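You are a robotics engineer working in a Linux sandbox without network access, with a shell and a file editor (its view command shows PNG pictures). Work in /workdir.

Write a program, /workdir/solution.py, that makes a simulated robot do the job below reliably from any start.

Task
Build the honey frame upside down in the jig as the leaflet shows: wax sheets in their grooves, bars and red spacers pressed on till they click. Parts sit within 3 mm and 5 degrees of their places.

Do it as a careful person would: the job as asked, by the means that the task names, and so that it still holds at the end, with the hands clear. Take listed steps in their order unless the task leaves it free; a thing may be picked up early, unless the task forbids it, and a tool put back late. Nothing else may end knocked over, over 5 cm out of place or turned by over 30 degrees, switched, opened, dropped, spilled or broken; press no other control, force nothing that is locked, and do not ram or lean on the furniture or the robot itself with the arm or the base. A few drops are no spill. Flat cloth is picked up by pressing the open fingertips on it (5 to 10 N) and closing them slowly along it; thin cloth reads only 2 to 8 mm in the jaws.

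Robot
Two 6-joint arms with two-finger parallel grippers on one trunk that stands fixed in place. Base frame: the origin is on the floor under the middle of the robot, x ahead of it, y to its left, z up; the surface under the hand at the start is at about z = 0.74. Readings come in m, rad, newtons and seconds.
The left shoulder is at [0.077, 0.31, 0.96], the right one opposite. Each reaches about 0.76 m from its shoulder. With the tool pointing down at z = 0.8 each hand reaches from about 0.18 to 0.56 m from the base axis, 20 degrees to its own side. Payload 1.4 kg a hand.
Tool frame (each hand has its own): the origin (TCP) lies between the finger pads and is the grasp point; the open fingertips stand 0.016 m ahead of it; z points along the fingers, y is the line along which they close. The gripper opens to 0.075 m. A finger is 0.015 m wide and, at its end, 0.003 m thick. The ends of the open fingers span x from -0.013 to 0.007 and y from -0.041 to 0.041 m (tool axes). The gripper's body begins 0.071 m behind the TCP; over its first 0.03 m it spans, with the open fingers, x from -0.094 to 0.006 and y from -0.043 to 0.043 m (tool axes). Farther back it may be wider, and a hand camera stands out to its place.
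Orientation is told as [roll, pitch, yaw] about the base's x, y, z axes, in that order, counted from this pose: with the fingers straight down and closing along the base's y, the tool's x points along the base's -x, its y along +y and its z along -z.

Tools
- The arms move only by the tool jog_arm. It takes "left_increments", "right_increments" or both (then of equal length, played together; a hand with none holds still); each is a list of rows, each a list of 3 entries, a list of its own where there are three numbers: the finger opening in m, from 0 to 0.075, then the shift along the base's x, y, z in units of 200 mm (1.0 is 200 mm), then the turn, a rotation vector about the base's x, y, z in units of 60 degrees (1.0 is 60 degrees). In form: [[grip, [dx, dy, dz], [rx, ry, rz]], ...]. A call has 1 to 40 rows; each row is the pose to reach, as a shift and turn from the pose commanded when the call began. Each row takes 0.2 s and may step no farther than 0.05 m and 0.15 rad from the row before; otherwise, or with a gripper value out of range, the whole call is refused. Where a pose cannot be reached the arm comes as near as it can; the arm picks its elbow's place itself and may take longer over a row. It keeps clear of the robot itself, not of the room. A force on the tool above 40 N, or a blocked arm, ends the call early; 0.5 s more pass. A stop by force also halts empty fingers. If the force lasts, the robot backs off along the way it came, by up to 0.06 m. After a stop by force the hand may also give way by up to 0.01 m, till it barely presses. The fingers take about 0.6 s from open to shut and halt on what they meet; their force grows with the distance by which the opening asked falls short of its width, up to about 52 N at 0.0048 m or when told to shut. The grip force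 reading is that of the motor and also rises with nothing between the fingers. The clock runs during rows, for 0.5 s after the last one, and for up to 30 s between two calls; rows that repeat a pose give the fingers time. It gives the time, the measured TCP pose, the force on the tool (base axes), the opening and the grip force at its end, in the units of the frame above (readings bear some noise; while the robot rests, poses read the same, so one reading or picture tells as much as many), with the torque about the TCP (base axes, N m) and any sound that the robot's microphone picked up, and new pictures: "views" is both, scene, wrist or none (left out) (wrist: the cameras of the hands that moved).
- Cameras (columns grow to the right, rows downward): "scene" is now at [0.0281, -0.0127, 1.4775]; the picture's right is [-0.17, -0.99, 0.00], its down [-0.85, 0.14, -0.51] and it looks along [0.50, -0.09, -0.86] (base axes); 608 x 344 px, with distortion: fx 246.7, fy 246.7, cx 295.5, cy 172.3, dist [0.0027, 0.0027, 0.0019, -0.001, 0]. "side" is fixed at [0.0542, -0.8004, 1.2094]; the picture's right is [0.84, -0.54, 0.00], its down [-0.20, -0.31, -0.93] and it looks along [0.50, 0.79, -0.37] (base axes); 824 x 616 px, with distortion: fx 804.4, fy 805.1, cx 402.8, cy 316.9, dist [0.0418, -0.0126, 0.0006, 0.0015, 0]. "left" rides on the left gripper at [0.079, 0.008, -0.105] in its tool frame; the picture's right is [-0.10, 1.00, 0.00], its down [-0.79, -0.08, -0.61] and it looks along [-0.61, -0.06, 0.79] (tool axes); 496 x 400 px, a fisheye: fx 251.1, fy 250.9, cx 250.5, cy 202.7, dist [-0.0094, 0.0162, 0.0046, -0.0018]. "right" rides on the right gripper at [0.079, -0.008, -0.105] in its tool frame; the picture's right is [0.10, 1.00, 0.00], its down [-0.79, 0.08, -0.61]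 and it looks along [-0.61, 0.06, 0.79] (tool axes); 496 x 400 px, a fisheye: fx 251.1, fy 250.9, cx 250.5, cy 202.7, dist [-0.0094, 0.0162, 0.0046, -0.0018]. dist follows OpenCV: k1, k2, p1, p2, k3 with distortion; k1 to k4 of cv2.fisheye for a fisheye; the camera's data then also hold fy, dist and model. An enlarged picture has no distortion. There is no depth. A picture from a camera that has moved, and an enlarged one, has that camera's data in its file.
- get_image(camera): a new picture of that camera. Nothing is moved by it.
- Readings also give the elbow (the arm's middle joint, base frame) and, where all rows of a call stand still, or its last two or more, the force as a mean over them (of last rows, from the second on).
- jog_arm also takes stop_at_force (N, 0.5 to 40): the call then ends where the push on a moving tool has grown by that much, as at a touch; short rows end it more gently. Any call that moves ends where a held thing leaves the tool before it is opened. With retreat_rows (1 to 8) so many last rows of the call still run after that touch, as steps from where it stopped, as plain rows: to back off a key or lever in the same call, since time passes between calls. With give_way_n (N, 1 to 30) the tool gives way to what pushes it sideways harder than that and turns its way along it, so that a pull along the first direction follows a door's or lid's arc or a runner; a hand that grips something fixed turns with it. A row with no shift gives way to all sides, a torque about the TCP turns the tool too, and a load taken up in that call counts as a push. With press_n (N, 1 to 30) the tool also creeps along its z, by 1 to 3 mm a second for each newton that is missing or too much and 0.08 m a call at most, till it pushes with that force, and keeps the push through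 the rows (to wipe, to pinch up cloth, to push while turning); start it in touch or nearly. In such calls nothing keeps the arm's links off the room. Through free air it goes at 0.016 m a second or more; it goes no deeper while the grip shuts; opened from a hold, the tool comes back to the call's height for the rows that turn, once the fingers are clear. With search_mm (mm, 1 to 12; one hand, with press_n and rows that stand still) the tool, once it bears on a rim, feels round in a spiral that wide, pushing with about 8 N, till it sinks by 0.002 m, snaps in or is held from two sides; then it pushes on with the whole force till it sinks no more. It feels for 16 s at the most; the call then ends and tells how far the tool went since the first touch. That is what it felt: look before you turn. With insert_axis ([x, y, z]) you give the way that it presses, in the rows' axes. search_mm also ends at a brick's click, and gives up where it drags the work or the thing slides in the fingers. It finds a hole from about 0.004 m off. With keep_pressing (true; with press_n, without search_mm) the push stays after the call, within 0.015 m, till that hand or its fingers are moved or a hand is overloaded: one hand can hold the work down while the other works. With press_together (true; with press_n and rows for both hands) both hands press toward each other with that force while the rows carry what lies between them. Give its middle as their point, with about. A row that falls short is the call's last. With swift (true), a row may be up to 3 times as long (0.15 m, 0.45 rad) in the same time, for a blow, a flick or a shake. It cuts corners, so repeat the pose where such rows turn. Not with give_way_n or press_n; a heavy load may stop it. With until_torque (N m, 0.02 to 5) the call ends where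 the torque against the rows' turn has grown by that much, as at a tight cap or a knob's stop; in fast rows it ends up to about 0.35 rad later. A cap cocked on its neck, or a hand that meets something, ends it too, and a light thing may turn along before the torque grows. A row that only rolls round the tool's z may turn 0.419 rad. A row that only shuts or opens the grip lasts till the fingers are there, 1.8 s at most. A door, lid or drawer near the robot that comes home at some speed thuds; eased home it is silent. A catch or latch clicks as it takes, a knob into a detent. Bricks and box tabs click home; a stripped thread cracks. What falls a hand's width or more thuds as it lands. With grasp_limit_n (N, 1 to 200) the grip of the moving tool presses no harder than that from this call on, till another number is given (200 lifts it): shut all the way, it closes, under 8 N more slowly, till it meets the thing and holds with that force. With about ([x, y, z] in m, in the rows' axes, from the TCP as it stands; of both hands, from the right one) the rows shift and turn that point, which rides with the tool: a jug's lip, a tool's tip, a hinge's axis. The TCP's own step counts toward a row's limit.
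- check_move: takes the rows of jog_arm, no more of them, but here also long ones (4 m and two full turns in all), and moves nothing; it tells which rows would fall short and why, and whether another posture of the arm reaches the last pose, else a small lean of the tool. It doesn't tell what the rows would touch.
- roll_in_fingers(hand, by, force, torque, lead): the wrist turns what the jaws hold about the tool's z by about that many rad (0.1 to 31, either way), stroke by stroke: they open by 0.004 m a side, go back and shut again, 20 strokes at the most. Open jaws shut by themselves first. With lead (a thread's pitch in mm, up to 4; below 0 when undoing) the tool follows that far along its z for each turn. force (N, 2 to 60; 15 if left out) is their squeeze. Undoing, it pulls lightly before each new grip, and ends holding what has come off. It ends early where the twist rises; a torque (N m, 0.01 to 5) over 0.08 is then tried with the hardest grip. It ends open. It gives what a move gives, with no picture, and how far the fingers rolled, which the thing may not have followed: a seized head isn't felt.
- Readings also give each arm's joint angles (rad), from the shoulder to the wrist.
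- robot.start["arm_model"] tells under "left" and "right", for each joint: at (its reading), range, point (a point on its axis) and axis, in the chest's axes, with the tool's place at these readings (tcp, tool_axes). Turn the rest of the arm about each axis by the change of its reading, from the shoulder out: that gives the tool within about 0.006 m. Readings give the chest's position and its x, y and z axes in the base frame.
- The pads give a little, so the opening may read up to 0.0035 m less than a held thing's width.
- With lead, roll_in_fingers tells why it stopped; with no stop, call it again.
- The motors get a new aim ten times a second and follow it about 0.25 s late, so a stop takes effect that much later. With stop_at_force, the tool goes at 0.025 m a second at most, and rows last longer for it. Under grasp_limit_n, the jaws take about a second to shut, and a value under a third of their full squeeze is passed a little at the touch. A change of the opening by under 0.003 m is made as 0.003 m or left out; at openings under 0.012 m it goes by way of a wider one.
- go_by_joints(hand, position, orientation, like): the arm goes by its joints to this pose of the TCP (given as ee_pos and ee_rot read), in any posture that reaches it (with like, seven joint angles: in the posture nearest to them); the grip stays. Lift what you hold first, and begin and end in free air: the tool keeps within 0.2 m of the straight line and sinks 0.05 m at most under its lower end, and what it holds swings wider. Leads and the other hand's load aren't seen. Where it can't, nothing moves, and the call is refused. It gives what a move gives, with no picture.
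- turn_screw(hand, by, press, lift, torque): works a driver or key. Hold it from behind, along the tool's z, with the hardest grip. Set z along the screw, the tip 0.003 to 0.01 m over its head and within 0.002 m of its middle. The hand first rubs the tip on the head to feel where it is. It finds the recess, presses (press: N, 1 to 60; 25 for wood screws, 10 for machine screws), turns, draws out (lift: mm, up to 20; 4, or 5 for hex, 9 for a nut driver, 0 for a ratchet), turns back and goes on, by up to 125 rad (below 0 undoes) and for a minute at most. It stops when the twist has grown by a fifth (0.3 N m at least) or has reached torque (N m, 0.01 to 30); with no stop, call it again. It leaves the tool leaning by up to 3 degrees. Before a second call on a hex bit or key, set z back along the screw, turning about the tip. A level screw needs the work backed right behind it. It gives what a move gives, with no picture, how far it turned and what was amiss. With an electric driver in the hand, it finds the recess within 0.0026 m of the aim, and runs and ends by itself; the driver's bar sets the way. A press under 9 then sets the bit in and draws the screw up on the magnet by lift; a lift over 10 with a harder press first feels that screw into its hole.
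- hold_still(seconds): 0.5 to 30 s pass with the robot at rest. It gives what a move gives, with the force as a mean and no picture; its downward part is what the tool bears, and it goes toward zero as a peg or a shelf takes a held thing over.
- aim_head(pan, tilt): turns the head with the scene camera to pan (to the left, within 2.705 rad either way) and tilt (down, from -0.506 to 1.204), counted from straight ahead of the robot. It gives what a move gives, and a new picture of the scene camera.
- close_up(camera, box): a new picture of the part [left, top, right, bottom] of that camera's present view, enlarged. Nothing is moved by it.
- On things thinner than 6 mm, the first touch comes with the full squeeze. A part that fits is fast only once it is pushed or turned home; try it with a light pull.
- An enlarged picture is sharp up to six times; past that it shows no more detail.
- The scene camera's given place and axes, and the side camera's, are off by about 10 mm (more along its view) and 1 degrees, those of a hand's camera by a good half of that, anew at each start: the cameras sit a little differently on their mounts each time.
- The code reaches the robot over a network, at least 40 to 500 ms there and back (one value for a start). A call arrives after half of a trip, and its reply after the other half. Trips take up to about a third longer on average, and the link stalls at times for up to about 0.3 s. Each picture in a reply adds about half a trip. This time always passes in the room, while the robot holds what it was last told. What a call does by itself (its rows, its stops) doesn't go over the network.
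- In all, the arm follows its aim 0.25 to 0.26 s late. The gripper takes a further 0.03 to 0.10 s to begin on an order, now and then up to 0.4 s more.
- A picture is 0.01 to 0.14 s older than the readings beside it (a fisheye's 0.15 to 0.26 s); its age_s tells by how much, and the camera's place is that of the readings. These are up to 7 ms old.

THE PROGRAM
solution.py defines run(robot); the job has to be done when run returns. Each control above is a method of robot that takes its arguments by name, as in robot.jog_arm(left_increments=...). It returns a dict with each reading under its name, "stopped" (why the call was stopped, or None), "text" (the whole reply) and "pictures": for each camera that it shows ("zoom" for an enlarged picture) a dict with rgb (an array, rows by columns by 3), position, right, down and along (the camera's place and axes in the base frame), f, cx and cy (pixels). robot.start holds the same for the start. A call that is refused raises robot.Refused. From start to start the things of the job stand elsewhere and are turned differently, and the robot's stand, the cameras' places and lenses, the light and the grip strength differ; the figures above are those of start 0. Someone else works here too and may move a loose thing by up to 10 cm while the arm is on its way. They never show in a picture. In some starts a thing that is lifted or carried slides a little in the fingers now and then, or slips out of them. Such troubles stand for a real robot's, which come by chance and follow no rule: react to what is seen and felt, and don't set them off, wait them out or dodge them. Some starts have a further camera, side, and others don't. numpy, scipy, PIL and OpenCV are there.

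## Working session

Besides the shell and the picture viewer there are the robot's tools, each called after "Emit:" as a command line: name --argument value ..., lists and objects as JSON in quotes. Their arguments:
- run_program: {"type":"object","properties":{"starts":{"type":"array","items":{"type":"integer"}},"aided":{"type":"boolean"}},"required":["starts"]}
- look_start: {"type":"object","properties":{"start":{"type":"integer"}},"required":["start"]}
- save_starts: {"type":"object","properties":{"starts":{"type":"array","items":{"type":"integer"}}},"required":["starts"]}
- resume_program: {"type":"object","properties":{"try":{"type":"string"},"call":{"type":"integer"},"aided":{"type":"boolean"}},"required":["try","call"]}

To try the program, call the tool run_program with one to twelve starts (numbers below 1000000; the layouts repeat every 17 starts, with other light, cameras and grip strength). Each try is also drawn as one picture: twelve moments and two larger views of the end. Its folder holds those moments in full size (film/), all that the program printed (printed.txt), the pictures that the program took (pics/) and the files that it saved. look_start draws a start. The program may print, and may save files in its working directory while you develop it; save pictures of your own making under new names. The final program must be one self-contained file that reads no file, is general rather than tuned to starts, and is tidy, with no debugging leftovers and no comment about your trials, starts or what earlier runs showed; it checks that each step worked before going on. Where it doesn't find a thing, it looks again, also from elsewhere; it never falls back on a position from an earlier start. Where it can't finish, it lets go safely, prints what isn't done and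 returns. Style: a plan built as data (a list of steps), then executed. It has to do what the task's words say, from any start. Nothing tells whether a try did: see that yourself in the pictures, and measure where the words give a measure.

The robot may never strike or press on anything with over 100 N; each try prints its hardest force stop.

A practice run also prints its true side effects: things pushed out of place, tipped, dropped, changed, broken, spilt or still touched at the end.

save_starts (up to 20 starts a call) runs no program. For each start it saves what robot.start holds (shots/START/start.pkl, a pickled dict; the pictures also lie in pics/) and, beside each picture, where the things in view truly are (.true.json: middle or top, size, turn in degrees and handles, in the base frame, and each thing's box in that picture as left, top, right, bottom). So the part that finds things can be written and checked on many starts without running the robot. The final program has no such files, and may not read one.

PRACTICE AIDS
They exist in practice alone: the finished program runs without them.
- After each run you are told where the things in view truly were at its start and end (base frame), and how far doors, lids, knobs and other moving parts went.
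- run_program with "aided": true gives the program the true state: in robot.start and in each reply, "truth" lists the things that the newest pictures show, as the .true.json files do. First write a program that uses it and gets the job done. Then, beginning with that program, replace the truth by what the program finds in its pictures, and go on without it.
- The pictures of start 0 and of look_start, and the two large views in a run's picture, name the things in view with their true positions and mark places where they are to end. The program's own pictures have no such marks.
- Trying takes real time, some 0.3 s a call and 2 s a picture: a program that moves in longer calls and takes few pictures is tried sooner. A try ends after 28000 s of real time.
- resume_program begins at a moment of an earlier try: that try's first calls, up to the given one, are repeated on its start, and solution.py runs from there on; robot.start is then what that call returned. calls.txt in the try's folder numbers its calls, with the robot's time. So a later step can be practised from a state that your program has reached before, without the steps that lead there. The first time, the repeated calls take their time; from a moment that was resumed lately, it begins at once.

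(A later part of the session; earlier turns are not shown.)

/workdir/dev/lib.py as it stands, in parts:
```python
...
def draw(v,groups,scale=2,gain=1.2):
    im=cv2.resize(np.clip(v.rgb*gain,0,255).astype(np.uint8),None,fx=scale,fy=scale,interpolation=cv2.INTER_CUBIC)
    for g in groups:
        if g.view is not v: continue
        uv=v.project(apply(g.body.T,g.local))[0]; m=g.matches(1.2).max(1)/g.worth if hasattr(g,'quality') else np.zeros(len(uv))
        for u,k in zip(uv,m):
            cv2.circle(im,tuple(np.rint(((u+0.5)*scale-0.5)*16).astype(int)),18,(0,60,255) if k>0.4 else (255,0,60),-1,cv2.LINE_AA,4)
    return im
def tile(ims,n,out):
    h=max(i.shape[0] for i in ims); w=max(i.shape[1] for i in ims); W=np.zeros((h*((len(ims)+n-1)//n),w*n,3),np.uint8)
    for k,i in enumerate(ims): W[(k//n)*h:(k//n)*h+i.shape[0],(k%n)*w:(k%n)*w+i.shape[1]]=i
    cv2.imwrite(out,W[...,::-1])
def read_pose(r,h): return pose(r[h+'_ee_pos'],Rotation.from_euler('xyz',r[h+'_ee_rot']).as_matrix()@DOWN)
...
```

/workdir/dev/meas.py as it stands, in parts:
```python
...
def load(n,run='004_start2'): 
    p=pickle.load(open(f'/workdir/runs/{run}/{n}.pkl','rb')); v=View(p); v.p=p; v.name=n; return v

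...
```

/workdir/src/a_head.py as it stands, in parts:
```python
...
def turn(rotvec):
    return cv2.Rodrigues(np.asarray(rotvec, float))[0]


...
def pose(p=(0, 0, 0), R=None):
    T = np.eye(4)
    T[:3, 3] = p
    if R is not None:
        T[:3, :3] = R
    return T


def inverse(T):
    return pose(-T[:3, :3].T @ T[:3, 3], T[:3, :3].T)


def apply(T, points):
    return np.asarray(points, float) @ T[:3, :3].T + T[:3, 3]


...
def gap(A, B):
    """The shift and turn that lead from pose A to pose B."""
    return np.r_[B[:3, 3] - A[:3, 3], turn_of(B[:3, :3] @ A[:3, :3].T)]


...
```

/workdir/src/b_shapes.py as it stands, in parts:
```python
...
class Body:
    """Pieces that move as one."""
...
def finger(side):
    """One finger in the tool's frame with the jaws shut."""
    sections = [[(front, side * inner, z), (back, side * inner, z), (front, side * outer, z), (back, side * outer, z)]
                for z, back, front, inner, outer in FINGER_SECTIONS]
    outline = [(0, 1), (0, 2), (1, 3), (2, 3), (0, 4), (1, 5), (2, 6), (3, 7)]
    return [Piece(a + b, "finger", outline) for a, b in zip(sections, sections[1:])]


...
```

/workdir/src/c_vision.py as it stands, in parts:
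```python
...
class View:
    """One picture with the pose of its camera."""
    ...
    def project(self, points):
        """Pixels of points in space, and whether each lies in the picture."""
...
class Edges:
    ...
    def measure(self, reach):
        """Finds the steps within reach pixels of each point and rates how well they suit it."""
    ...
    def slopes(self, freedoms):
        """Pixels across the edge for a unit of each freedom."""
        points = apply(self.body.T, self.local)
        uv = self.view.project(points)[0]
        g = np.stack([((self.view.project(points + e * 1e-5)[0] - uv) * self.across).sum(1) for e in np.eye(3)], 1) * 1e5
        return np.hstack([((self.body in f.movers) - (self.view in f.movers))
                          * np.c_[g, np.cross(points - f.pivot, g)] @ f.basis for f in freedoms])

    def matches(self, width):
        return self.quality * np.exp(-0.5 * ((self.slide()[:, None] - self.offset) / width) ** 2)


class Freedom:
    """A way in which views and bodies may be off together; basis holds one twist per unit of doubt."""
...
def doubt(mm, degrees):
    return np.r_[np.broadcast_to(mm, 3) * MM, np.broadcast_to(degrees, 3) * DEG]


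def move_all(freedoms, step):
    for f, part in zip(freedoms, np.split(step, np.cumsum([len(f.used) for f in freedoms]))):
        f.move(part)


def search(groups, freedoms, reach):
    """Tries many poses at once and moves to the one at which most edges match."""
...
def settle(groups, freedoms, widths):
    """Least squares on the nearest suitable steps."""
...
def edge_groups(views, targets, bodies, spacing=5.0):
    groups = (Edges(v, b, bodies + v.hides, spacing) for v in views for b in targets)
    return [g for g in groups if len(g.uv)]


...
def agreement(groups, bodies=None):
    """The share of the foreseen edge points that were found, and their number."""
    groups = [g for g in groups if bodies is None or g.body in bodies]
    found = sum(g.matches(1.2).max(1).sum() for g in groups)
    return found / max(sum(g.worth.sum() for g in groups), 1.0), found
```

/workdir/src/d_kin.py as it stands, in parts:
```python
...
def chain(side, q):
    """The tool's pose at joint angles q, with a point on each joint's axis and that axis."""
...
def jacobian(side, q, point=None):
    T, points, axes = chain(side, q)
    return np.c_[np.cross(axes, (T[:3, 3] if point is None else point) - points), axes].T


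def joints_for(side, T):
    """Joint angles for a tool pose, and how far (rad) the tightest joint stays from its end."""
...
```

View /workdir/runs/008_start2/film.png

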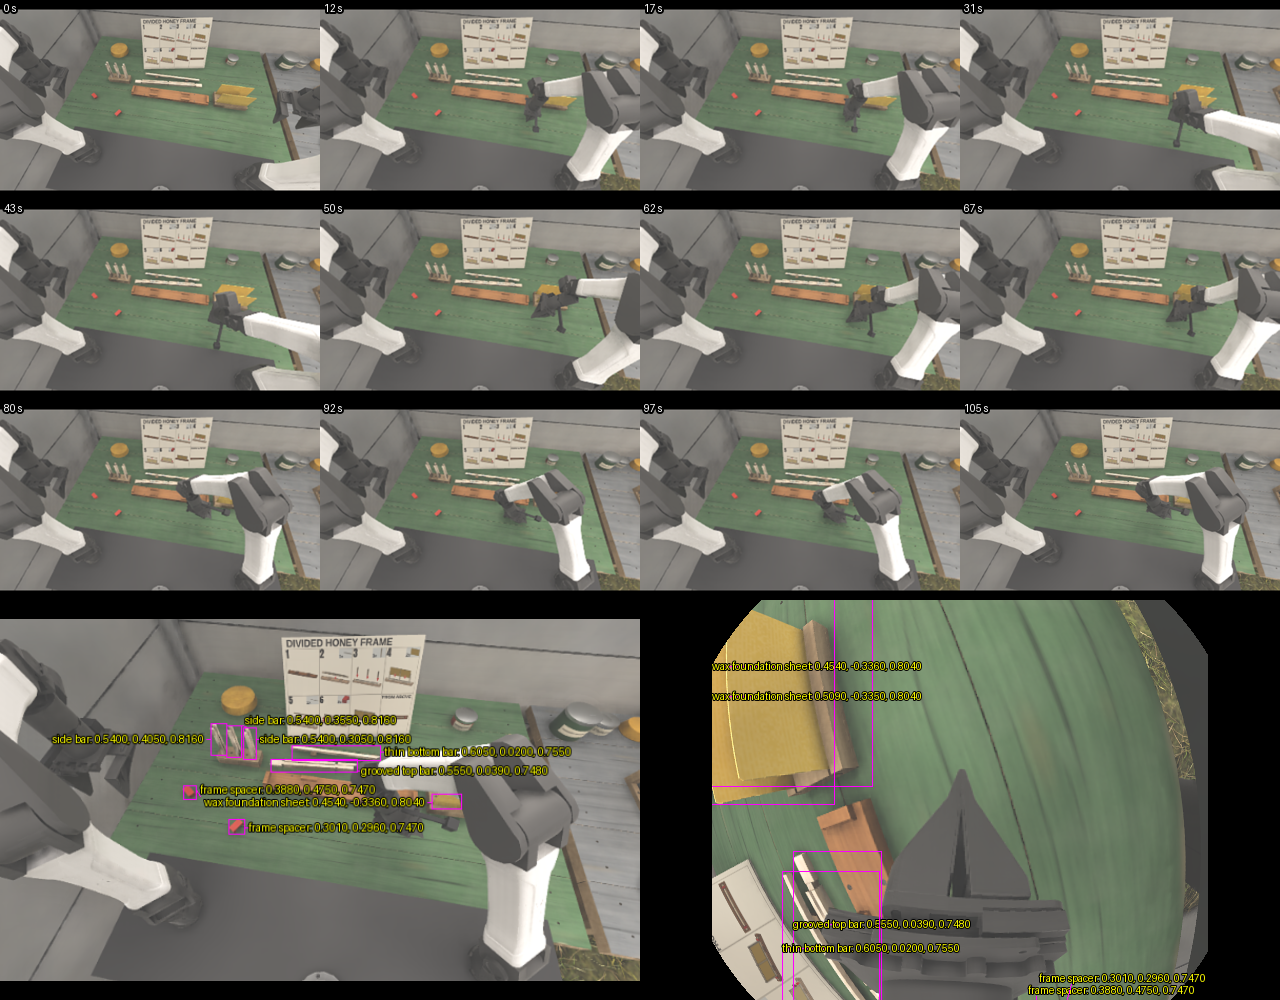

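```bash
cd /workdir && cat > /tmp/k.py <<'EOF'
exec(open('/workdir/dev/lib.py').read())
log=pickle.load(open('runs/008_start2/log.pkl','rb'))
for e in log:
    if e['kind'].startswith('press'):
        r=e['r']; q=joints_for(-1,read_pose(r,'right'))[0]; T=read_pose(r,'right')
        J=jacobian(-1,q,apply(T,(0,0,.016)))[:3]; dq=e['qc']-q
        F=-np.linalg.solve(J[:,:3].T,80*dq[:3]); tau=-J.T@F
        print(e['kind'],F,vec(*r['right_mean force']),'tau45',tau[3:],'dq',dq[3:]*1e3)
EOF
python /tmp/k.py
```

```text
press0 [-0.23  0.17  3.11] [-0.4  -0.2   1.63] tau45 [-0.17 -0.08  0.01] dq [-10.78  -1.    -1.15]
press0 [0.46 0.18 2.53] [-0.65 -0.32  1.81] tau45 [ 0.02 -0.04  0.01] dq [-13.28  -1.    -1.99]
press0 [1.04 0.49 1.66] [-0.59 -0.32  1.8 ] tau45 [ 0.22 -0.05  0.02] dq [-12.34  -0.4   -1.65]
press0 [ 0.46 -0.11  5.47] [-0.54 -0.66  6.38] tau45 [-0.12 -0.03 -0.  ] dq [-25.26  -0.39  -0.95]
press0 [-0.44 -0.44  9.73] [-2.05 -0.65  8.97] tau45 [-0.54 -0.08 -0.02] dq [-38.61  -0.39  -0.95]
press0 [-1.4  -0.79 14.09] [-2.04 -0.94 12.58] tau45 [-0.98 -0.13 -0.03] dq [-51.85  -0.39  -0.95]
press0 [-2.56 -1.11 18.69] [-2.34 -1.21 14.53] tau45 [-1.47 -0.2  -0.05] dq [-64.83  -0.39  -0.57]
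press0 [-2.84 -1.41 22.02] [-3.07 -1.58 18.05] tau45 [-1.71 -0.21 -0.06] dq [-80.27  -1.    -1.25]
press0 [-2.96 -1.51 25.12] [-3.36 -1.67 20.87] tau45 [-1.89 -0.24 -0.06] dq [-97.16  -1.91  -1.41]
press1 [-1.1  -1.14  3.58] [0.25 0.08 2.27] tau45 [-0.01  0.2  -0.05] dq [-12.44 -10.47  -3.38]
press1 [-2.07 -0.72  5.78] [-1.44 -1.02  6.62] tau45 [ 0.04  0.12 -0.03] dq [-18.08  -9.87  -4.7 ]
press1 [-6.97 -2.04 16.06] [-7.59 -2.08 18.58] tau45 [-0.12  0.27 -0.09] dq [-28.31  -4.39  -2.99]
press1 [-10.75  -3.87  25.85] [-11.78  -3.75  27.5 ] tau45 [-0.13  0.57 -0.16] dq [-45.24  -5.33  -4.81]
press2 [-1.28 -0.05  3.21] [-1.07  0.06  1.72] tau45 [-0.44 -0.32  0.08] dq [-10.09   0.09 -15.24]
press2 [-0.92 -0.61  2.63] [-1.1   0.34  1.65] tau45 [-0.33 -0.17  0.04] dq [-12.6   -0.87 -15.63]
press2 [-1.73 -0.6   5.33] [-1.38  0.4   2.6 ] tau45 [-0.62 -0.45  0.11] dq [ -1.    -0.21 -14.38]
press2 [-2.61 -1.01 10.09] [-3.21 -0.46  6.33] tau45 [-1.02 -0.87  0.22] dq [-14.58  -0.21 -14.76]
press2 [-3.67 -1.4  15.02] [-5.06 -1.07  8.7 ] tau45 [-1.48 -1.32  0.33] dq [-27.18  -0.21 -14.75]
press2 [-3.97 -1.48 18.77] [-6.53 -1.23 10.7 ] tau45 [-1.71 -1.69  0.42] dq [-42.95  -2.17 -14.66]
press2 [-5.16 -1.99 23.85] [-6.35 -1.34 12.76] tau45 [-2.2  -2.14  0.53] dq [-53.47  -4.21 -14.98]
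press2 [-4.9  -1.89 26.49] [-7.89 -1.88 14.9 ] tau45 [-2.24 -2.44  0.6 ] dq [-65.15  -7.27 -15.03]
press2 [-4.97 -2.59 29.52] [-8.28 -1.96 17.53] tau45 [-2.36 -2.67  0.66] dq [-76.06 -13.37 -16.82]
press2 [-5.42 -1.91 32.95] [-9.07 -2.99 19.74] tau45 [-2.57 -3.15  0.77] dq [-84.07 -16.41 -14.48]
press2 [-6.32 -2.65 36.99] [-9.09 -2.88 21.24] tau45 [-2.91 -3.49  0.86] dq [-92.24 -21.46 -13.86]
press3 [-2.76  0.44  4.04] [-1.44 -0.95  2.49] tau45 [-0.85 -0.05  0.09] dq [-7.23  0.3   2.78]
press3 [-2.67  0.18  7.15] [-2.53 -1.41  3.76] tau45 [-1.23  0.24  0.06] dq [-20.12  -0.71   2.31]
press3 [-2.74  0.71  9.27] [-2.29 -0.87  6.87] tau45 [-1.42  0.35  0.05] dq [-33.87   2.24   4.49]
press3 [-3.01  1.34 11.2 ] [-1.4   0.84  8.27] tau45 [-1.6   0.42  0.06] dq [-46.72   9.42   3.34]
press3 [-1.73  2.24 11.22] [-2.75  0.79 10.34] tau45 [-1.29  0.49  0.02] dq [-65.04  12.17   3.12]
press3 [-1.58  3.28 12.32] [-2.47  1.45 11.16] tau45 [-1.28  0.5   0.01] dq [-80.41  17.29   3.28]
press3 [-2.34  4.15 14.62] [-2.72  1.83 13.75] tau45 [-1.56  0.52  0.04] dq [-92.46  21.88   4.47]
press3 [-1.6   5.12 15.03] [-2.32  3.55 15.  ] tau45 [-1.39  0.56  0.02] dq [-111.06   26.09    5.43]
press3 [-2.47  6.27 16.85] [-2.9   4.65 16.97] tau45 [-1.61  0.51  0.05] dq [-124.33   34.01    5.21]
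press3 [-2.69  6.31 19.84] [-2.99  4.79 19.21] tau45 [-2.01  0.74  0.04] dq [-137.66   34.12    4.56]
press3 [-2.89  7.31 20.97] [-3.12  6.1  20.89] tau45 [-2.08  0.73  0.04] dq [-153.97   41.29    4.82]
press3 [-1.83  8.38 20.76] [-3.16  6.91 21.59] tau45 [-1.8   0.76  0.02] dq [-173.51   44.96    4.42]
```

```bash
cd /workdir && cat dev/meas.py | head -70; cat > solution.py <<'EOF'
exec(open('/workdir/dev/lib.py').read())
def run(robot):
    log=[]; last=robot.start
    cmd={h:read_pose(last,h) for h in('left','right')}
    def both(goal,g0):
        nonlocal last
        kw={}
        for h,side in(('left',1),('right',-1)):
            q0=joints_for(side,cmd[h])[0]; q1=joints_for(side,goal[h])[0]; n=20 if np.abs(q1-q0).max()>1e-3 else 2
            gs=[gap(cmd[h],chain(side,q0+(q1-q0)*i/n)[0]) for i in list(range(1,n+1))+[n]*3]
            kw[h+'_increments']=[[g0,list(g[:3]/0.2),list(g[3:]/(np.pi/3))] for g in gs]; cmd[h]=goal[h]
        m=max(len(v) for v in kw.values())
        last=robot.jog_arm(**{k:v+[v[-1]]*(m-len(v)) for k,v in kw.items()})
    goal={h:pose((0.30,s*0.40,0.93),turn(Z*s*.2)@turn(Y*.35)@DOWN) for h,s in(('left',1),('right',-1))}
    for g in(0.075,0.04,0.012):
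        both(goal,g)
        for h in goal:
            p=robot.close_up(camera=h,box=[110,120,390,400])['pictures']['zoom']
            log.append((h,last[h+'_gripper_width'],read_pose(last,h),p))
    pickle.dump(log,open('log.pkl','wb'))
EOF
```

```text
import sys,pickle,time
exec(open('/workdir/src/a_head.py').read()); exec(open('/workdir/dev/shape0.py').read()); exec(open('/workdir/src/c_vision.py').read())
View.hides=[]
np.set_printoptions(precision=2,suppress=True,linewidth=170)
S=(-1,1)
P=dict(jw=35,jl=229,jh=18, gi=12,go=24,gh=9,gc=4,gv=5,g0=75,g1=125, ei=217,eo=229,ew=28,eh=10,ec=4,ev=6,
  rcx=80,rcy=335,rx=23,ry=72,rh=30, wcx=20,wcy=-355,wx=47,wy=88,wh=30, bx0=130,bx1=160,by=10,bh=10,bp=100,bc=0,
  tw=11,th=16,tl=216,lh=10,nw=6,nh=9,n0=5,n1=168,n2=178,vw=1.5,vc=4,vv=13,vb=8,
  sw=11,st=4.5,sh=140,fw=5.3,fc=7,fz=136,f0=130,s0=122,sg=1.5,sd=1.5, kw=6.2,kc=8,kz=3,kh=9,
  hl=84.5,hh=116,ht=1,hc=3, bb=5,bl=178, pw=18.5,pl=10,ph=15,pi=11.3,pt=11,pc=14,pz=3)
def shapes(p):
    globals().update({'_'+k:v for k,v in p.items()})
    jig=[box((-_jw,_jw),(-_jl,_jl),(0,_jh),'jig')]
    for s in S:
        for t in S: jig.append(along_y([(s*_gi,_jh),(s*_go,_jh),(s*_go,_jh+_gh),(s*(_gi+_gc),_jh+_gh),(s*_gi,_jh+_gv)],(t*_g0,t*_g1),'jig'))
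        jig.append(along_x([(s*_ei,_jh),(s*_eo,_jh),(s*_eo,_jh+_eh),(s*(_ei+_ec),_jh+_eh),(s*_ei,_jh+_ev)],(-_ew,_ew),'jig'))
    jig.append(box((_rcx-_rx,_rcx+_rx),(_rcy-_ry,_rcy+_ry),(0,_rh),'rack'))
    jig.append(box((_wcx-_wx,_wcx+_wx),(_wcy-_wy,_wcy+_wy),(0,_wh),'rack'))
    for s in S: jig.append(box((_bx0,_bx1),(_bc+s*_bp-_by,_bc+s*_bp+_by),(0,_bh),'rack'))
    top=[box((-_nw,_nw),(-_n2,_n2),(0,_nh),'wood')]
    for t in S:
        top.append(box((-_tw,_tw),(t*_n2,t*_tl),(0,_lh),'wood'))
        for s in S: top.append(along_y([(s*_vw,0),(s*_tw,0),(s*_tw,_th),(s*_vc,_th),(s*_vw,_vv)],(t*_n0,t*_n1),'wood'))
    side=[box((-_sg,_sg),(-_sd,_sd),(_kh,_s0),'wood')]
    for s in S:
        side.append(along_y([(s*_kc,0),(s*_sw,0),(s*_sw,_sh),(s*_fc,_sh),(s*_fw,_fz),(s*_kw,_kz)],(-_st,_st),'wood'))
        side.append(along_y([(s*_sg,_kh),(s*8,_kh),(s*8,_f0),(s*_fw,_f0),(s*_sg,_s0)],(-_st,_st),'wood'))
    sheet=[along_x([(s*y,z) for s in S for y,z in((_hl-_hc,0),(_hl,_hc),(_hl,_hh-_hc),(_hl-_hc,_hh))],(-_ht,_ht),'wax')]
    bot=[box((-_bb,_bb),(-_bl,_bl),(0,2*_bb),'wood')]
    sp=[box((-_pw,_pw),(-_pl,_pl),(_pt,_ph),'red')]+[along_y([(s*_pc,0),(s*_pw,0),(s*_pw,_pt),(s*_pi,_pt),(s*_pi,_pz)],(-_pl,_pl),'red') for s in S]
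    return dict(jig=jig,top=top,side=side,sheet=sheet,bot=bot,sp=sp)
def world2(sh):
    y0=0.05; rz=lambda a:turn(Z*a*DEG)
    B=[Body('jig',sh['jig'],pose((0.46,y0-.03,.74))),Body('top',sh['top'],pose((.555,.039,.74),rz(4))),Body('bot',sh['bot'],pose((.605,.02,.75)))]
    B+=[Body('side',sh['side'],pose((.54,y0+.255+.05*i,.746))) for i in range(3)]
    B+=[Body('sheet',sh['sheet'],pose((x,y0-.385,.746),turn(Y*a*DEG))) for x,a in((.45,1),(.51,-1))]
    B+=[Body('sp',sh['sp'],pose((.301,.296,.74),rz(-29))),Body('sp',sh['sp'],pose((.388,.475,.74),rz(55)))]
    return B
def draw(v,groups,scale=2,bodies=None):
    im=cv2.resize(np.clip(v.rgb*1.2,0,255).astype(np.uint8),None,fx=scale,fy=scale,interpolation=cv2.INTER_CUBIC)
    for g in groups:
        if g.view is not v: continue
        uv=v.project(apply(g.body.T,g.local))[0]; m=g.matches(1.2).max(1)/g.worth if hasattr(g,'quality') else np.zeros(len(uv))
        for u,k in zip(uv,m):
            cv2.circle(im,tuple(np.rint(((u+0.5)*scale-0.5)*16).astype(int)),20,(0,60,255) if k>0.4 else (255,0,60),-1,cv2.LINE_AA,4)
    return im
def tile(ims,n,out):
    h=max(i.shape[0] for i in ims); w=max(i.shape[1] for i in ims); W=np.zeros((h*((len(ims)+n-1)//n),w*n,3),np.uint8)
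    for k,i in enumerate(ims): W[(k//n)*h:(k//n)*h+i.shape[0],(k%n)*w:(k%n)*w+i.shape[1]]=i
    cv2.imwrite(out,W[...,::-1])
def load(n,run='004_start2'): 
    p=pickle.load(open(f'/workdir/runs/{run}/{n}.pkl','rb')); v=View(p); v.p=p; v.name=n; return v

def bundle(V,B,F,p,free,shapes,widths=(4,3,2,1.5,1.2,1,.9,.8),sig=2.0,targets=None):
    p0=dict(p); nf=sum(len(f.used) for f in F)
    for w in widths:
        sh=shapes(p)
        for b in B: b.__init__(b.name,sh[b.name],b.T)
        D=[]
        for k in free:
            q=dict(p); q[k]+=0.01; s2=shapes(q); D.append({n:(Body(n,s2[n]).ends-Body(n,sh[n]).ends)/0.01 for n in sh})
        G=edge_groups(V,targets or B,B,4.0); H=np.diag(np.r_[np.ones(nf),np.ones(len(free))/sig**2]); pull=-np.r_[np.concatenate([f.used for f in F]),[(p[k]-p0[k])/sig**2 for k in free]]
        for g in G:
            g.measure(int(w*3+4)); e=g.body.ends[g.edge]; part=(np.linalg.norm(g.local-e[:,0],axis=1)/np.linalg.norm(e[:,1]-e[:,0],axis=1))[:,None]
            Js=[]
            for d in D:
                de=d[g.body.name][g.edge]; dl=de[:,0]*(1-part)+de[:,1]*part
                Js.append(((g.view.project(apply(g.body.T,g.local+dl*0.01))[0]-g.uv)*g.across).sum(1)/0.01)
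            J=np.c_[g.slopes(F),np.array(Js).T]; m=g.matches(w); m=m/(m.sum(1,keepdims=True)+.15); wt=g.share*g.worth/(0.6*w)**2
            H+=J.T@(J*(wt*m.sum(1))[:,None]); pull+=J.T@(wt*(m*g.offset).sum(1))
```

Emit:
run_program --starts '[0,1,3,4,5,6]'

```text
start 0: the program ran to its end; ended at 11 s after 9 calls; force stops 0; side effects: none; picture: runs/009_start0/film.png
truly, at the start (base frame, m): grooved top bar middle [0.647, -0.207, 0.748], turned 87.0 degrees; wax foundation sheet middle [0.451, -0.385, 0.804], turned -90.0 degrees; wax foundation sheet middle [0.509, -0.385, 0.804], turned -90.0 degrees; side bar middle [0.54, 0.355, 0.816], turned -90.0 degrees; side bar middle [0.54, 0.305, 0.816], turned -90.0 degrees; side bar middle [0.54, 0.255, 0.816], turned -90.0 degrees; thin bottom bar middle [0.605, -0.03, 0.755], turned -90.0 degrees; frame spacer middle [0.467, 0.312, 0.747], turned -122.0 degrees; frame spacer middle [0.537, 0.109, 0.747], turned -24.0 degrees
truly, at the end (base frame, m): grooved top bar middle [0.647, -0.207, 0.748], turned 87.0 degrees; wax foundation sheet middle [0.451, -0.385, 0.804], turned -90.0 degrees; wax foundation sheet middle [0.509, -0.385, 0.804], turned -90.0 degrees; side bar middle [0.54, 0.355, 0.816], turned -90.0 degrees; side bar middle [0.54, 0.305, 0.816], turned -90.0 degrees; side bar middle [0.54, 0.255, 0.816], turned -90.0 degrees; thin bottom bar middle [0.605, -0.03, 0.755], turned -90.0 degrees; frame spacer middle [0.467, 0.312, 0.747], turned -122.0 degrees; frame spacer middle [0.537, 0.109, 0.747], turned -24.0 degrees

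start 1: the program ran to its end; ended at 11 s after 9 calls; force stops 0; side effects: none; picture: runs/009_start1/film.png
truly, at the start (base frame, m): grooved top bar middle [0.556, -0.136, 0.748], turned -86.0 degrees; wax foundation sheet middle [0.451, -0.435, 0.804], turned -90.0 degrees; wax foundation sheet middle [0.509, -0.435, 0.804], turned -90.0 degrees; side bar middle [0.54, 0.305, 0.816], turned -90.0 degrees; side bar middle [0.54, 0.255, 0.816], turned -90.0 degrees; side bar middle [0.54, 0.205, 0.816], turned -90.0 degrees; thin bottom bar middle [0.653, -0.107, 0.745], turned -103.0 degrees; frame spacer middle [0.62, 0.275, 0.747], turned 95.0 degrees; frame spacer middle [0.296, 0.083, 0.747], turned -70.0 degrees
truly, at the end (base frame, m): grooved top bar middle [0.556, -0.136, 0.748], turned -86.0 degrees; wax foundation sheet middle [0.451, -0.435, 0.804], turned -90.0 degrees; wax foundation sheet middle [0.509, -0.435, 0.804], turned -90.0 degrees; side bar middle [0.54, 0.305, 0.816], turned -90.0 degrees; side bar middle [0.54, 0.255, 0.816], turned -90.0 degrees; side bar middle [0.54, 0.205, 0.816], turned -90.0 degrees; thin bottom bar middle [0.653, -0.107, 0.745], turned -103.0 degrees; frame spacer middle [0.62, 0.275, 0.747], turned 95.0 degrees; frame spacer middle [0.296, 0.083, 0.747], turned -70.0 degrees

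start 3: the program ran to its end; ended at 11 s after 9 calls; force stops 0; side effects: none; picture: runs/009_start3/film.png
truly, at the start (base frame, m): grooved top bar middle [0.557, -0.016, 0.748], turned -89.0 degrees; wax foundation sheet middle [0.451, -0.385, 0.804], turned -90.0 degrees; wax foundation sheet middle [0.509, -0.385, 0.804], turned -90.0 degrees; side bar middle [0.54, 0.355, 0.816], turned -90.0 degrees; side bar middle [0.54, 0.305, 0.816], turned -90.0 degrees; side bar middle [0.54, 0.255, 0.816], turned -90.0 degrees; thin bottom bar middle [0.606, -0.028, 0.755], turned -90.0 degrees; frame spacer middle [0.708, 0.239, 0.747], turned 55.0 degrees; frame spacer middle [0.524, 0.411, 0.747], turned -75.0 degrees
truly, at the end (base frame, m): grooved top bar middle [0.557, -0.016, 0.748], turned -89.0 degrees; wax foundation sheet middle [0.451, -0.385, 0.804], turned -90.0 degrees; wax foundation sheet middle [0.509, -0.385, 0.804], turned -90.0 degrees; side bar middle [0.54, 0.355, 0.816], turned -90.0 degrees; side bar middle [0.54, 0.305, 0.816], turned -90.0 degrees; side bar middle [0.54, 0.255, 0.816], turned -90.0 degrees; thin bottom bar middle [0.606, -0.028, 0.755], turned -90.0 degrees; frame spacer middle [0.708, 0.239, 0.747], turned 55.0 degrees; frame spacer middle [0.524, 0.411, 0.747], turned -75.0 degrees

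start 4: the program ran to its end; ended at 12 s after 9 calls; force stops 0; side effects: none; picture: runs/009_start4/film.png
truly, at the start (base frame, m): grooved top bar middle [0.528, -0.006, 0.748], turned -90.0 degrees; wax foundation sheet middle [0.451, -0.385, 0.804], turned -90.0 degrees; wax foundation sheet middle [0.509, -0.385, 0.804], turned -90.0 degrees; side bar middle [0.54, 0.355, 0.816], turned -90.0 degrees; side bar middle [0.54, 0.305, 0.816], turned -90.0 degrees; side bar middle [0.54, 0.255, 0.816], turned -90.0 degrees; thin bottom bar middle [0.607, -0.049, 0.755], turned -92.0 degrees; frame spacer middle [0.262, 0.22, 0.747], turned -15.0 degrees; frame spacer middle [0.333, 0.132, 0.747], turned -41.0 degrees
truly, at the end (base frame, m): grooved top bar middle [0.528, -0.006, 0.748], turned -90.0 degrees; wax foundation sheet middle [0.451, -0.385, 0.804], turned -90.0 degrees; wax foundation sheet middle [0.509, -0.385, 0.804], turned -90.0 degrees; side bar middle [0.54, 0.355, 0.816], turned -90.0 degrees; side bar middle [0.54, 0.305, 0.816], turned -90.0 degrees; side bar middle [0.54, 0.255, 0.816], turned -90.0 degrees; thin bottom bar middle [0.607, -0.049, 0.755], turned -92.0 degrees; frame spacer middle [0.262, 0.22, 0.747], turned -15.0 degrees; frame spacer middle [0.333, 0.132, 0.747], turned -41.0 degrees

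start 5: the program ran to its end; ended at 14 s after 9 calls; force stops 0; side effects: none; picture: runs/009_start5/film.png
truly, at the start (base frame, m): grooved top bar middle [0.548, 0.095, 0.748], turned -88.0 degrees; wax foundation sheet middle [0.451, -0.285, 0.804], turned -90.0 degrees; wax foundation sheet middle [0.509, -0.285, 0.804], turned -90.0 degrees; side bar middle [0.54, 0.455, 0.816], turned -90.0 degrees; side bar middle [0.54, 0.405, 0.816], turned -90.0 degrees; side bar middle [0.54, 0.355, 0.816], turned -90.0 degrees; thin bottom bar middle [0.609, 0.058, 0.755], turned -91.0 degrees; frame spacer middle [0.449, 0.403, 0.747], turned -82.0 degrees; frame spacer middle [0.397, 0.252, 0.747], turned -130.0 degrees; mini feeder lid middle [0.29, -0.795, 0.753], turned -90.0 degrees
truly, at the end (base frame, m): grooved top bar middle [0.548, 0.095, 0.748], turned -88.0 degrees; wax foundation sheet middle [0.451, -0.285, 0.804], turned -90.0 degrees; wax foundation sheet middle [0.509, -0.285, 0.804], turned -90.0 degrees; side bar middle [0.54, 0.455, 0.816], turned -90.0 degrees; side bar middle [0.54, 0.405, 0.816], turned -90.0 degrees; side bar middle [0.54, 0.355, 0.816], turned -90.0 degrees; thin bottom bar middle [0.609, 0.058, 0.755], turned -91.0 degrees; frame spacer middle [0.449, 0.403, 0.747], turned -82.0 degrees; frame spacer middle [0.397, 0.252, 0.747], turned -130.0 degrees; mini feeder lid middle [0.29, -0.795, 0.753], turned -90.0 degrees

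start 6: the program ran to its end; ended at 9 s after 9 calls; force stops 0; side effects: none; picture: runs/009_start6/film.png
truly, at the start (base frame, m): grooved top bar middle [0.682, 0.025, 0.748], turned 91.0 degrees; wax foundation sheet middle [0.451, -0.385, 0.804], turned -90.0 degrees; wax foundation sheet middle [0.509, -0.385, 0.804], turned -90.0 degrees; side bar middle [0.54, 0.355, 0.816], turned -90.0 degrees; side bar middle [0.54, 0.305, 0.816], turned -90.0 degrees; side bar middle [0.54, 0.255, 0.816], turned -90.0 degrees; thin bottom bar middle [0.632, -0.05, 0.745], turned -89.0 degrees; frame spacer middle [0.577, 0.169, 0.747], turned 157.0 degrees; frame spacer middle [0.395, 0.005, 0.747], turned -5.0 degrees
truly, at the end (base frame, m): grooved top bar middle [0.682, 0.025, 0.748], turned 91.0 degrees; wax foundation sheet middle [0.451, -0.385, 0.804], turned -90.0 degrees; wax foundation sheet middle [0.509, -0.385, 0.804], turned -90.0 degrees; side bar middle [0.54, 0.355, 0.816], turned -90.0 degrees; side bar middle [0.54, 0.305, 0.816], turned -90.0 degrees; side bar middle [0.54, 0.255, 0.816], turned -90.0 degrees; thin bottom bar middle [0.632, -0.05, 0.745], turned -89.0 degrees; frame spacer middle [0.577, 0.169, 0.747], turned 157.0 degrees; frame spacer middle [0.395, 0.005, 0.747], turned -5.0 degrees
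```

```bash
cd /workdir && cat > /tmp/f.py <<'EOF'
exec(open('/workdir/dev/lib.py').read())
ims=[]
for s in (0,4):
    log=pickle.load(open(f'runs/009_start{s}/log.pkl','rb'))
    for h,w,T,p in log[0::2]:
        v=View(p); v.T=inverse(T)@v.told
        B=[Body('f',FINGERS[k],pose((0,k*w/2,0))) for k in BOTH]
        im=np.clip((v.rgb/255.)**0.8*255*1.6,0,255).astype(np.uint8).copy()
        if s==4:
          for b in B:
            for a,c in apply(b.T,b.ends):
                u=v.project(np.array([a,c]))[0]; cv2.line(im,tuple(np.rint(u[0]).astype(int)),tuple(np.rint(u[1]).astype(int)),(255,0,0),1)
        ims.append(im)
tile(ims,3,'/tmp/o.png')
EOF
python /tmp/f.py
```

```text
(no output)
```

View /tmp/o.png

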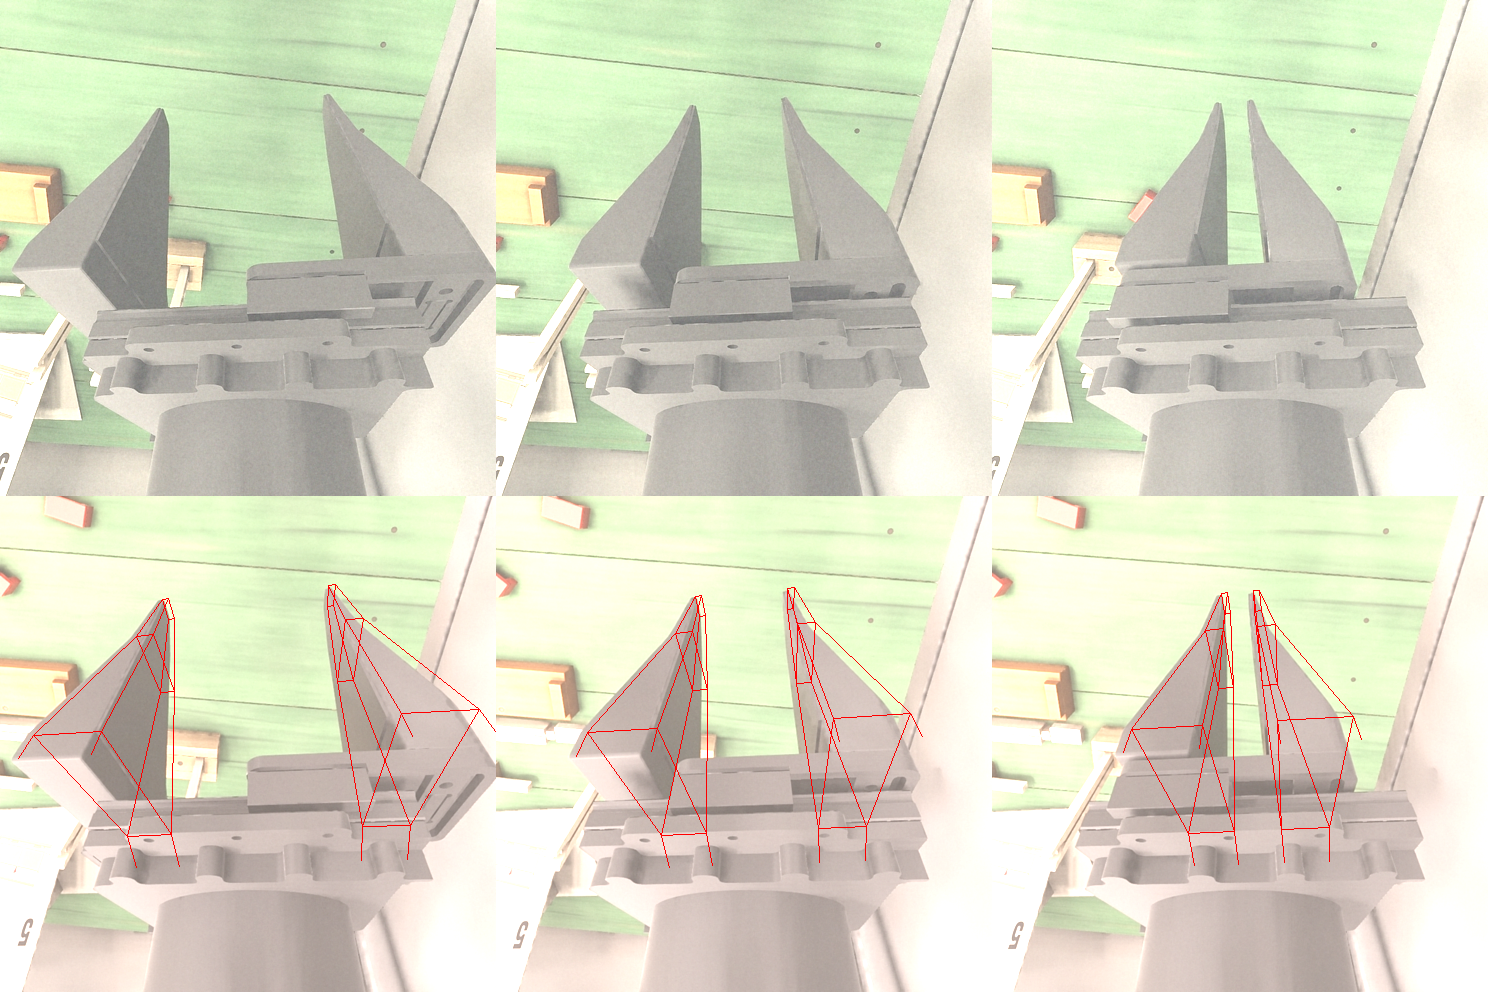

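```bash
cd /workdir && cat > dev/fing.py <<'EOF'
exec(open('/workdir/dev/lib.py').read())
S=np.array([(16, -5.2, 6.5, 0, 3.0),(0,-19,6.3,0.3,6), (-10.6, -29, 6.2, 0.8, 7.8), (-42,-60,6.6,3,23),(-55, -73, 7, 4.5, 25), (-62, -92, 7, 4.5, 25)],float)
free=[(i,j) for i in range(5) for j in range(5) if (i,j) not in((0,0),(0,3),(1,0))]
sig=np.array([4 if j==0 else 3 if j==1 else 0.7 if i==0 else 1.5 for i,j in free]); S0=S.copy()
def pcs(S,side):
    global FINGER_SECTIONS
    FINGER_SECTIONS=S.tolist(); return finger(side)
far=pose((0.3,0,1.0),DOWN)
sets=[]
mask=[box((-94, 8), (-60, 60), (-90, -57), "mask")]
for s in (0,1,3,4,5,6):
    log=pickle.load(open(f'runs/009_start{s}/log.pkl','rb'))
    for hand in('left','right'):
        V=[]
        for h,w,T,p in log:
            if h!=hand: continue
            v=View(p); v.T=far@inverse(T)@v.told; v.w=w; V.append(v)
        sets.append((V,Freedom(V,V[0].T[:3,3],doubt(4,.6))))
def scene(v,P):
    B=[Body(k,P[k],far@pose((0,k*v.w/2,0))) for k in BOTH]; return B,B+[Body('m',mask,far)]
P={k:pcs(S,k) for k in BOTH}
for V,F in sets:
    G=[]
    for v in V:
        B,A=scene(v,P); G+=edge_groups([v],B,A)
    for g in G: g.measure(40)
    search(G,[F],40); settle(G,[F],(3,2,2))
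for w in (3,2,2,1.5,1.2,1,.9,.8,.8,.8):
    P={k:pcs(S,k) for k in BOTH}; D=[]
    for i,j in free:
        S2=S.copy(); S2[i,j]+=.01; D.append({k:(Body(k,pcs(S2,k)).ends-Body(k,P[k]).ends)/.01 for k in BOTH})
    n=6*len(sets); H=np.diag(np.r_[np.ones(n),1/sig**2]); pull=-np.r_[np.concatenate([F.used for V,F in sets]),[(S[a]-S0[a]) for a in free]/sig**2]
    allG=[]
    for m,(V,F) in enumerate(sets):
        for v in V:
            B,A=scene(v,P)
            for g in edge_groups([v],B,A,4):
                allG.append(g)
                g.measure(int(w*3+4)); e=g.body.ends[g.edge]; part=(np.linalg.norm(g.local-e[:,0],axis=1)/np.linalg.norm(e[:,1]-e[:,0],axis=1))[:,None]
                Js=[]
                for d in D:
                    de=d[g.body.name][g.edge]; dl=de[:,0]*(1-part)+de[:,1]*part
                    Js.append(((v.project(apply(g.body.T,g.local+dl*0.01))[0]-g.uv)*g.across).sum(1)/0.01)
                J=np.zeros((len(g.uv),n+len(free))); J[:,6*m:6*m+6]=g.slopes([F]); J[:,n:]=np.array(Js).T
                mm=g.matches(w); mm=mm/(mm.sum(1,keepdims=True)+.15); wt=g.share*g.worth/(0.6*w)**2
                H+=J.T@(J*(wt*mm.sum(1))[:,None]); pull+=J.T@(wt*(mm*g.offset).sum(1))
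    st=np.linalg.solve(H,pull); move_all([F for V,F in sets],st[:n])
    for a,d in zip(free,st[n:]): S[a]+=d
    print(w,agreement(allG))
print(S.round(1).tolist())
print(np.array([F.used for V,F in sets])*[4,4,4,.6,.6,.6])
tile([draw(v,allG,1,1.7) for v in sets[3][0]],3,'/tmp/o.png')
EOF
python dev/fing.py
```

```text
3 (np.float64(0.6420533092047224), np.float64(2808.951125105199))
2 (np.float64(0.7950063733651342), np.float64(3465.154529267943))
2 (np.float64(0.6917718778219407), np.float64(3466.9877086741103))
1.5 (np.float64(0.6551727201108389), np.float64(3409.387800912785))
1.2 (np.float64(0.6538570410815585), np.float64(3434.5148796891026))
1 (np.float64(0.6254933045916511), np.float64(3458.602678409076))
0.9 (np.float64(0.630449849342357), np.float64(3490.4225458990254))
0.8 (np.float64(0.6309077328192457), np.float64(3488.8882171037876))
0.8 (np.float64(0.6316555904416219), np.float64(3493.1817462602576))
0.8 (np.float64(0.6316713850196177), np.float64(3492.8269234659765))
[[16.0, -4.1, 7.0, 0.0, 2.8], [0.0, -18.5, 6.9, 0.1, 5.7], [-11.0, -28.9, 7.0, 0.9, 7.6], [-46.9, -61.8, 6.8, 3.2, 22.9], [-55.5, -73.0, 9.0, 3.7, 23.9], [-62.0, -92.0, 7.0, 4.5, 25.0]]
[[ -1.96   2.83  -1.78   0.    -0.1    0.13]
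 [ 10.51  -2.17  -4.89  -0.36   0.43   0.19]
 [  8.93   4.29 -12.61  -0.18   0.07   0.07]
 [ -0.93  -4.46 -11.4    0.49   0.29  -0.42]
 [ -4.05  -3.06  -4.59  -0.3    0.06  -0.2 ]
 [ -5.41  -1.85   6.91   0.3    0.26   0.15]
 [ -1.7    3.02  -2.07  -0.57  -0.43   0.3 ]
 [  1.15   3.87   5.85  -0.07   0.27  -0.32]
 [ -1.56  -1.11  -6.29  -0.23   0.55   0.34]
 [ 10.77  -4.25   0.45   0.1   -0.62   0.37]
 [ -2.46  -0.09  -2.65   0.5   -0.17   0.58]
 [ -5.25  -4.61   7.6   -0.26  -0.76  -0.47]]
```

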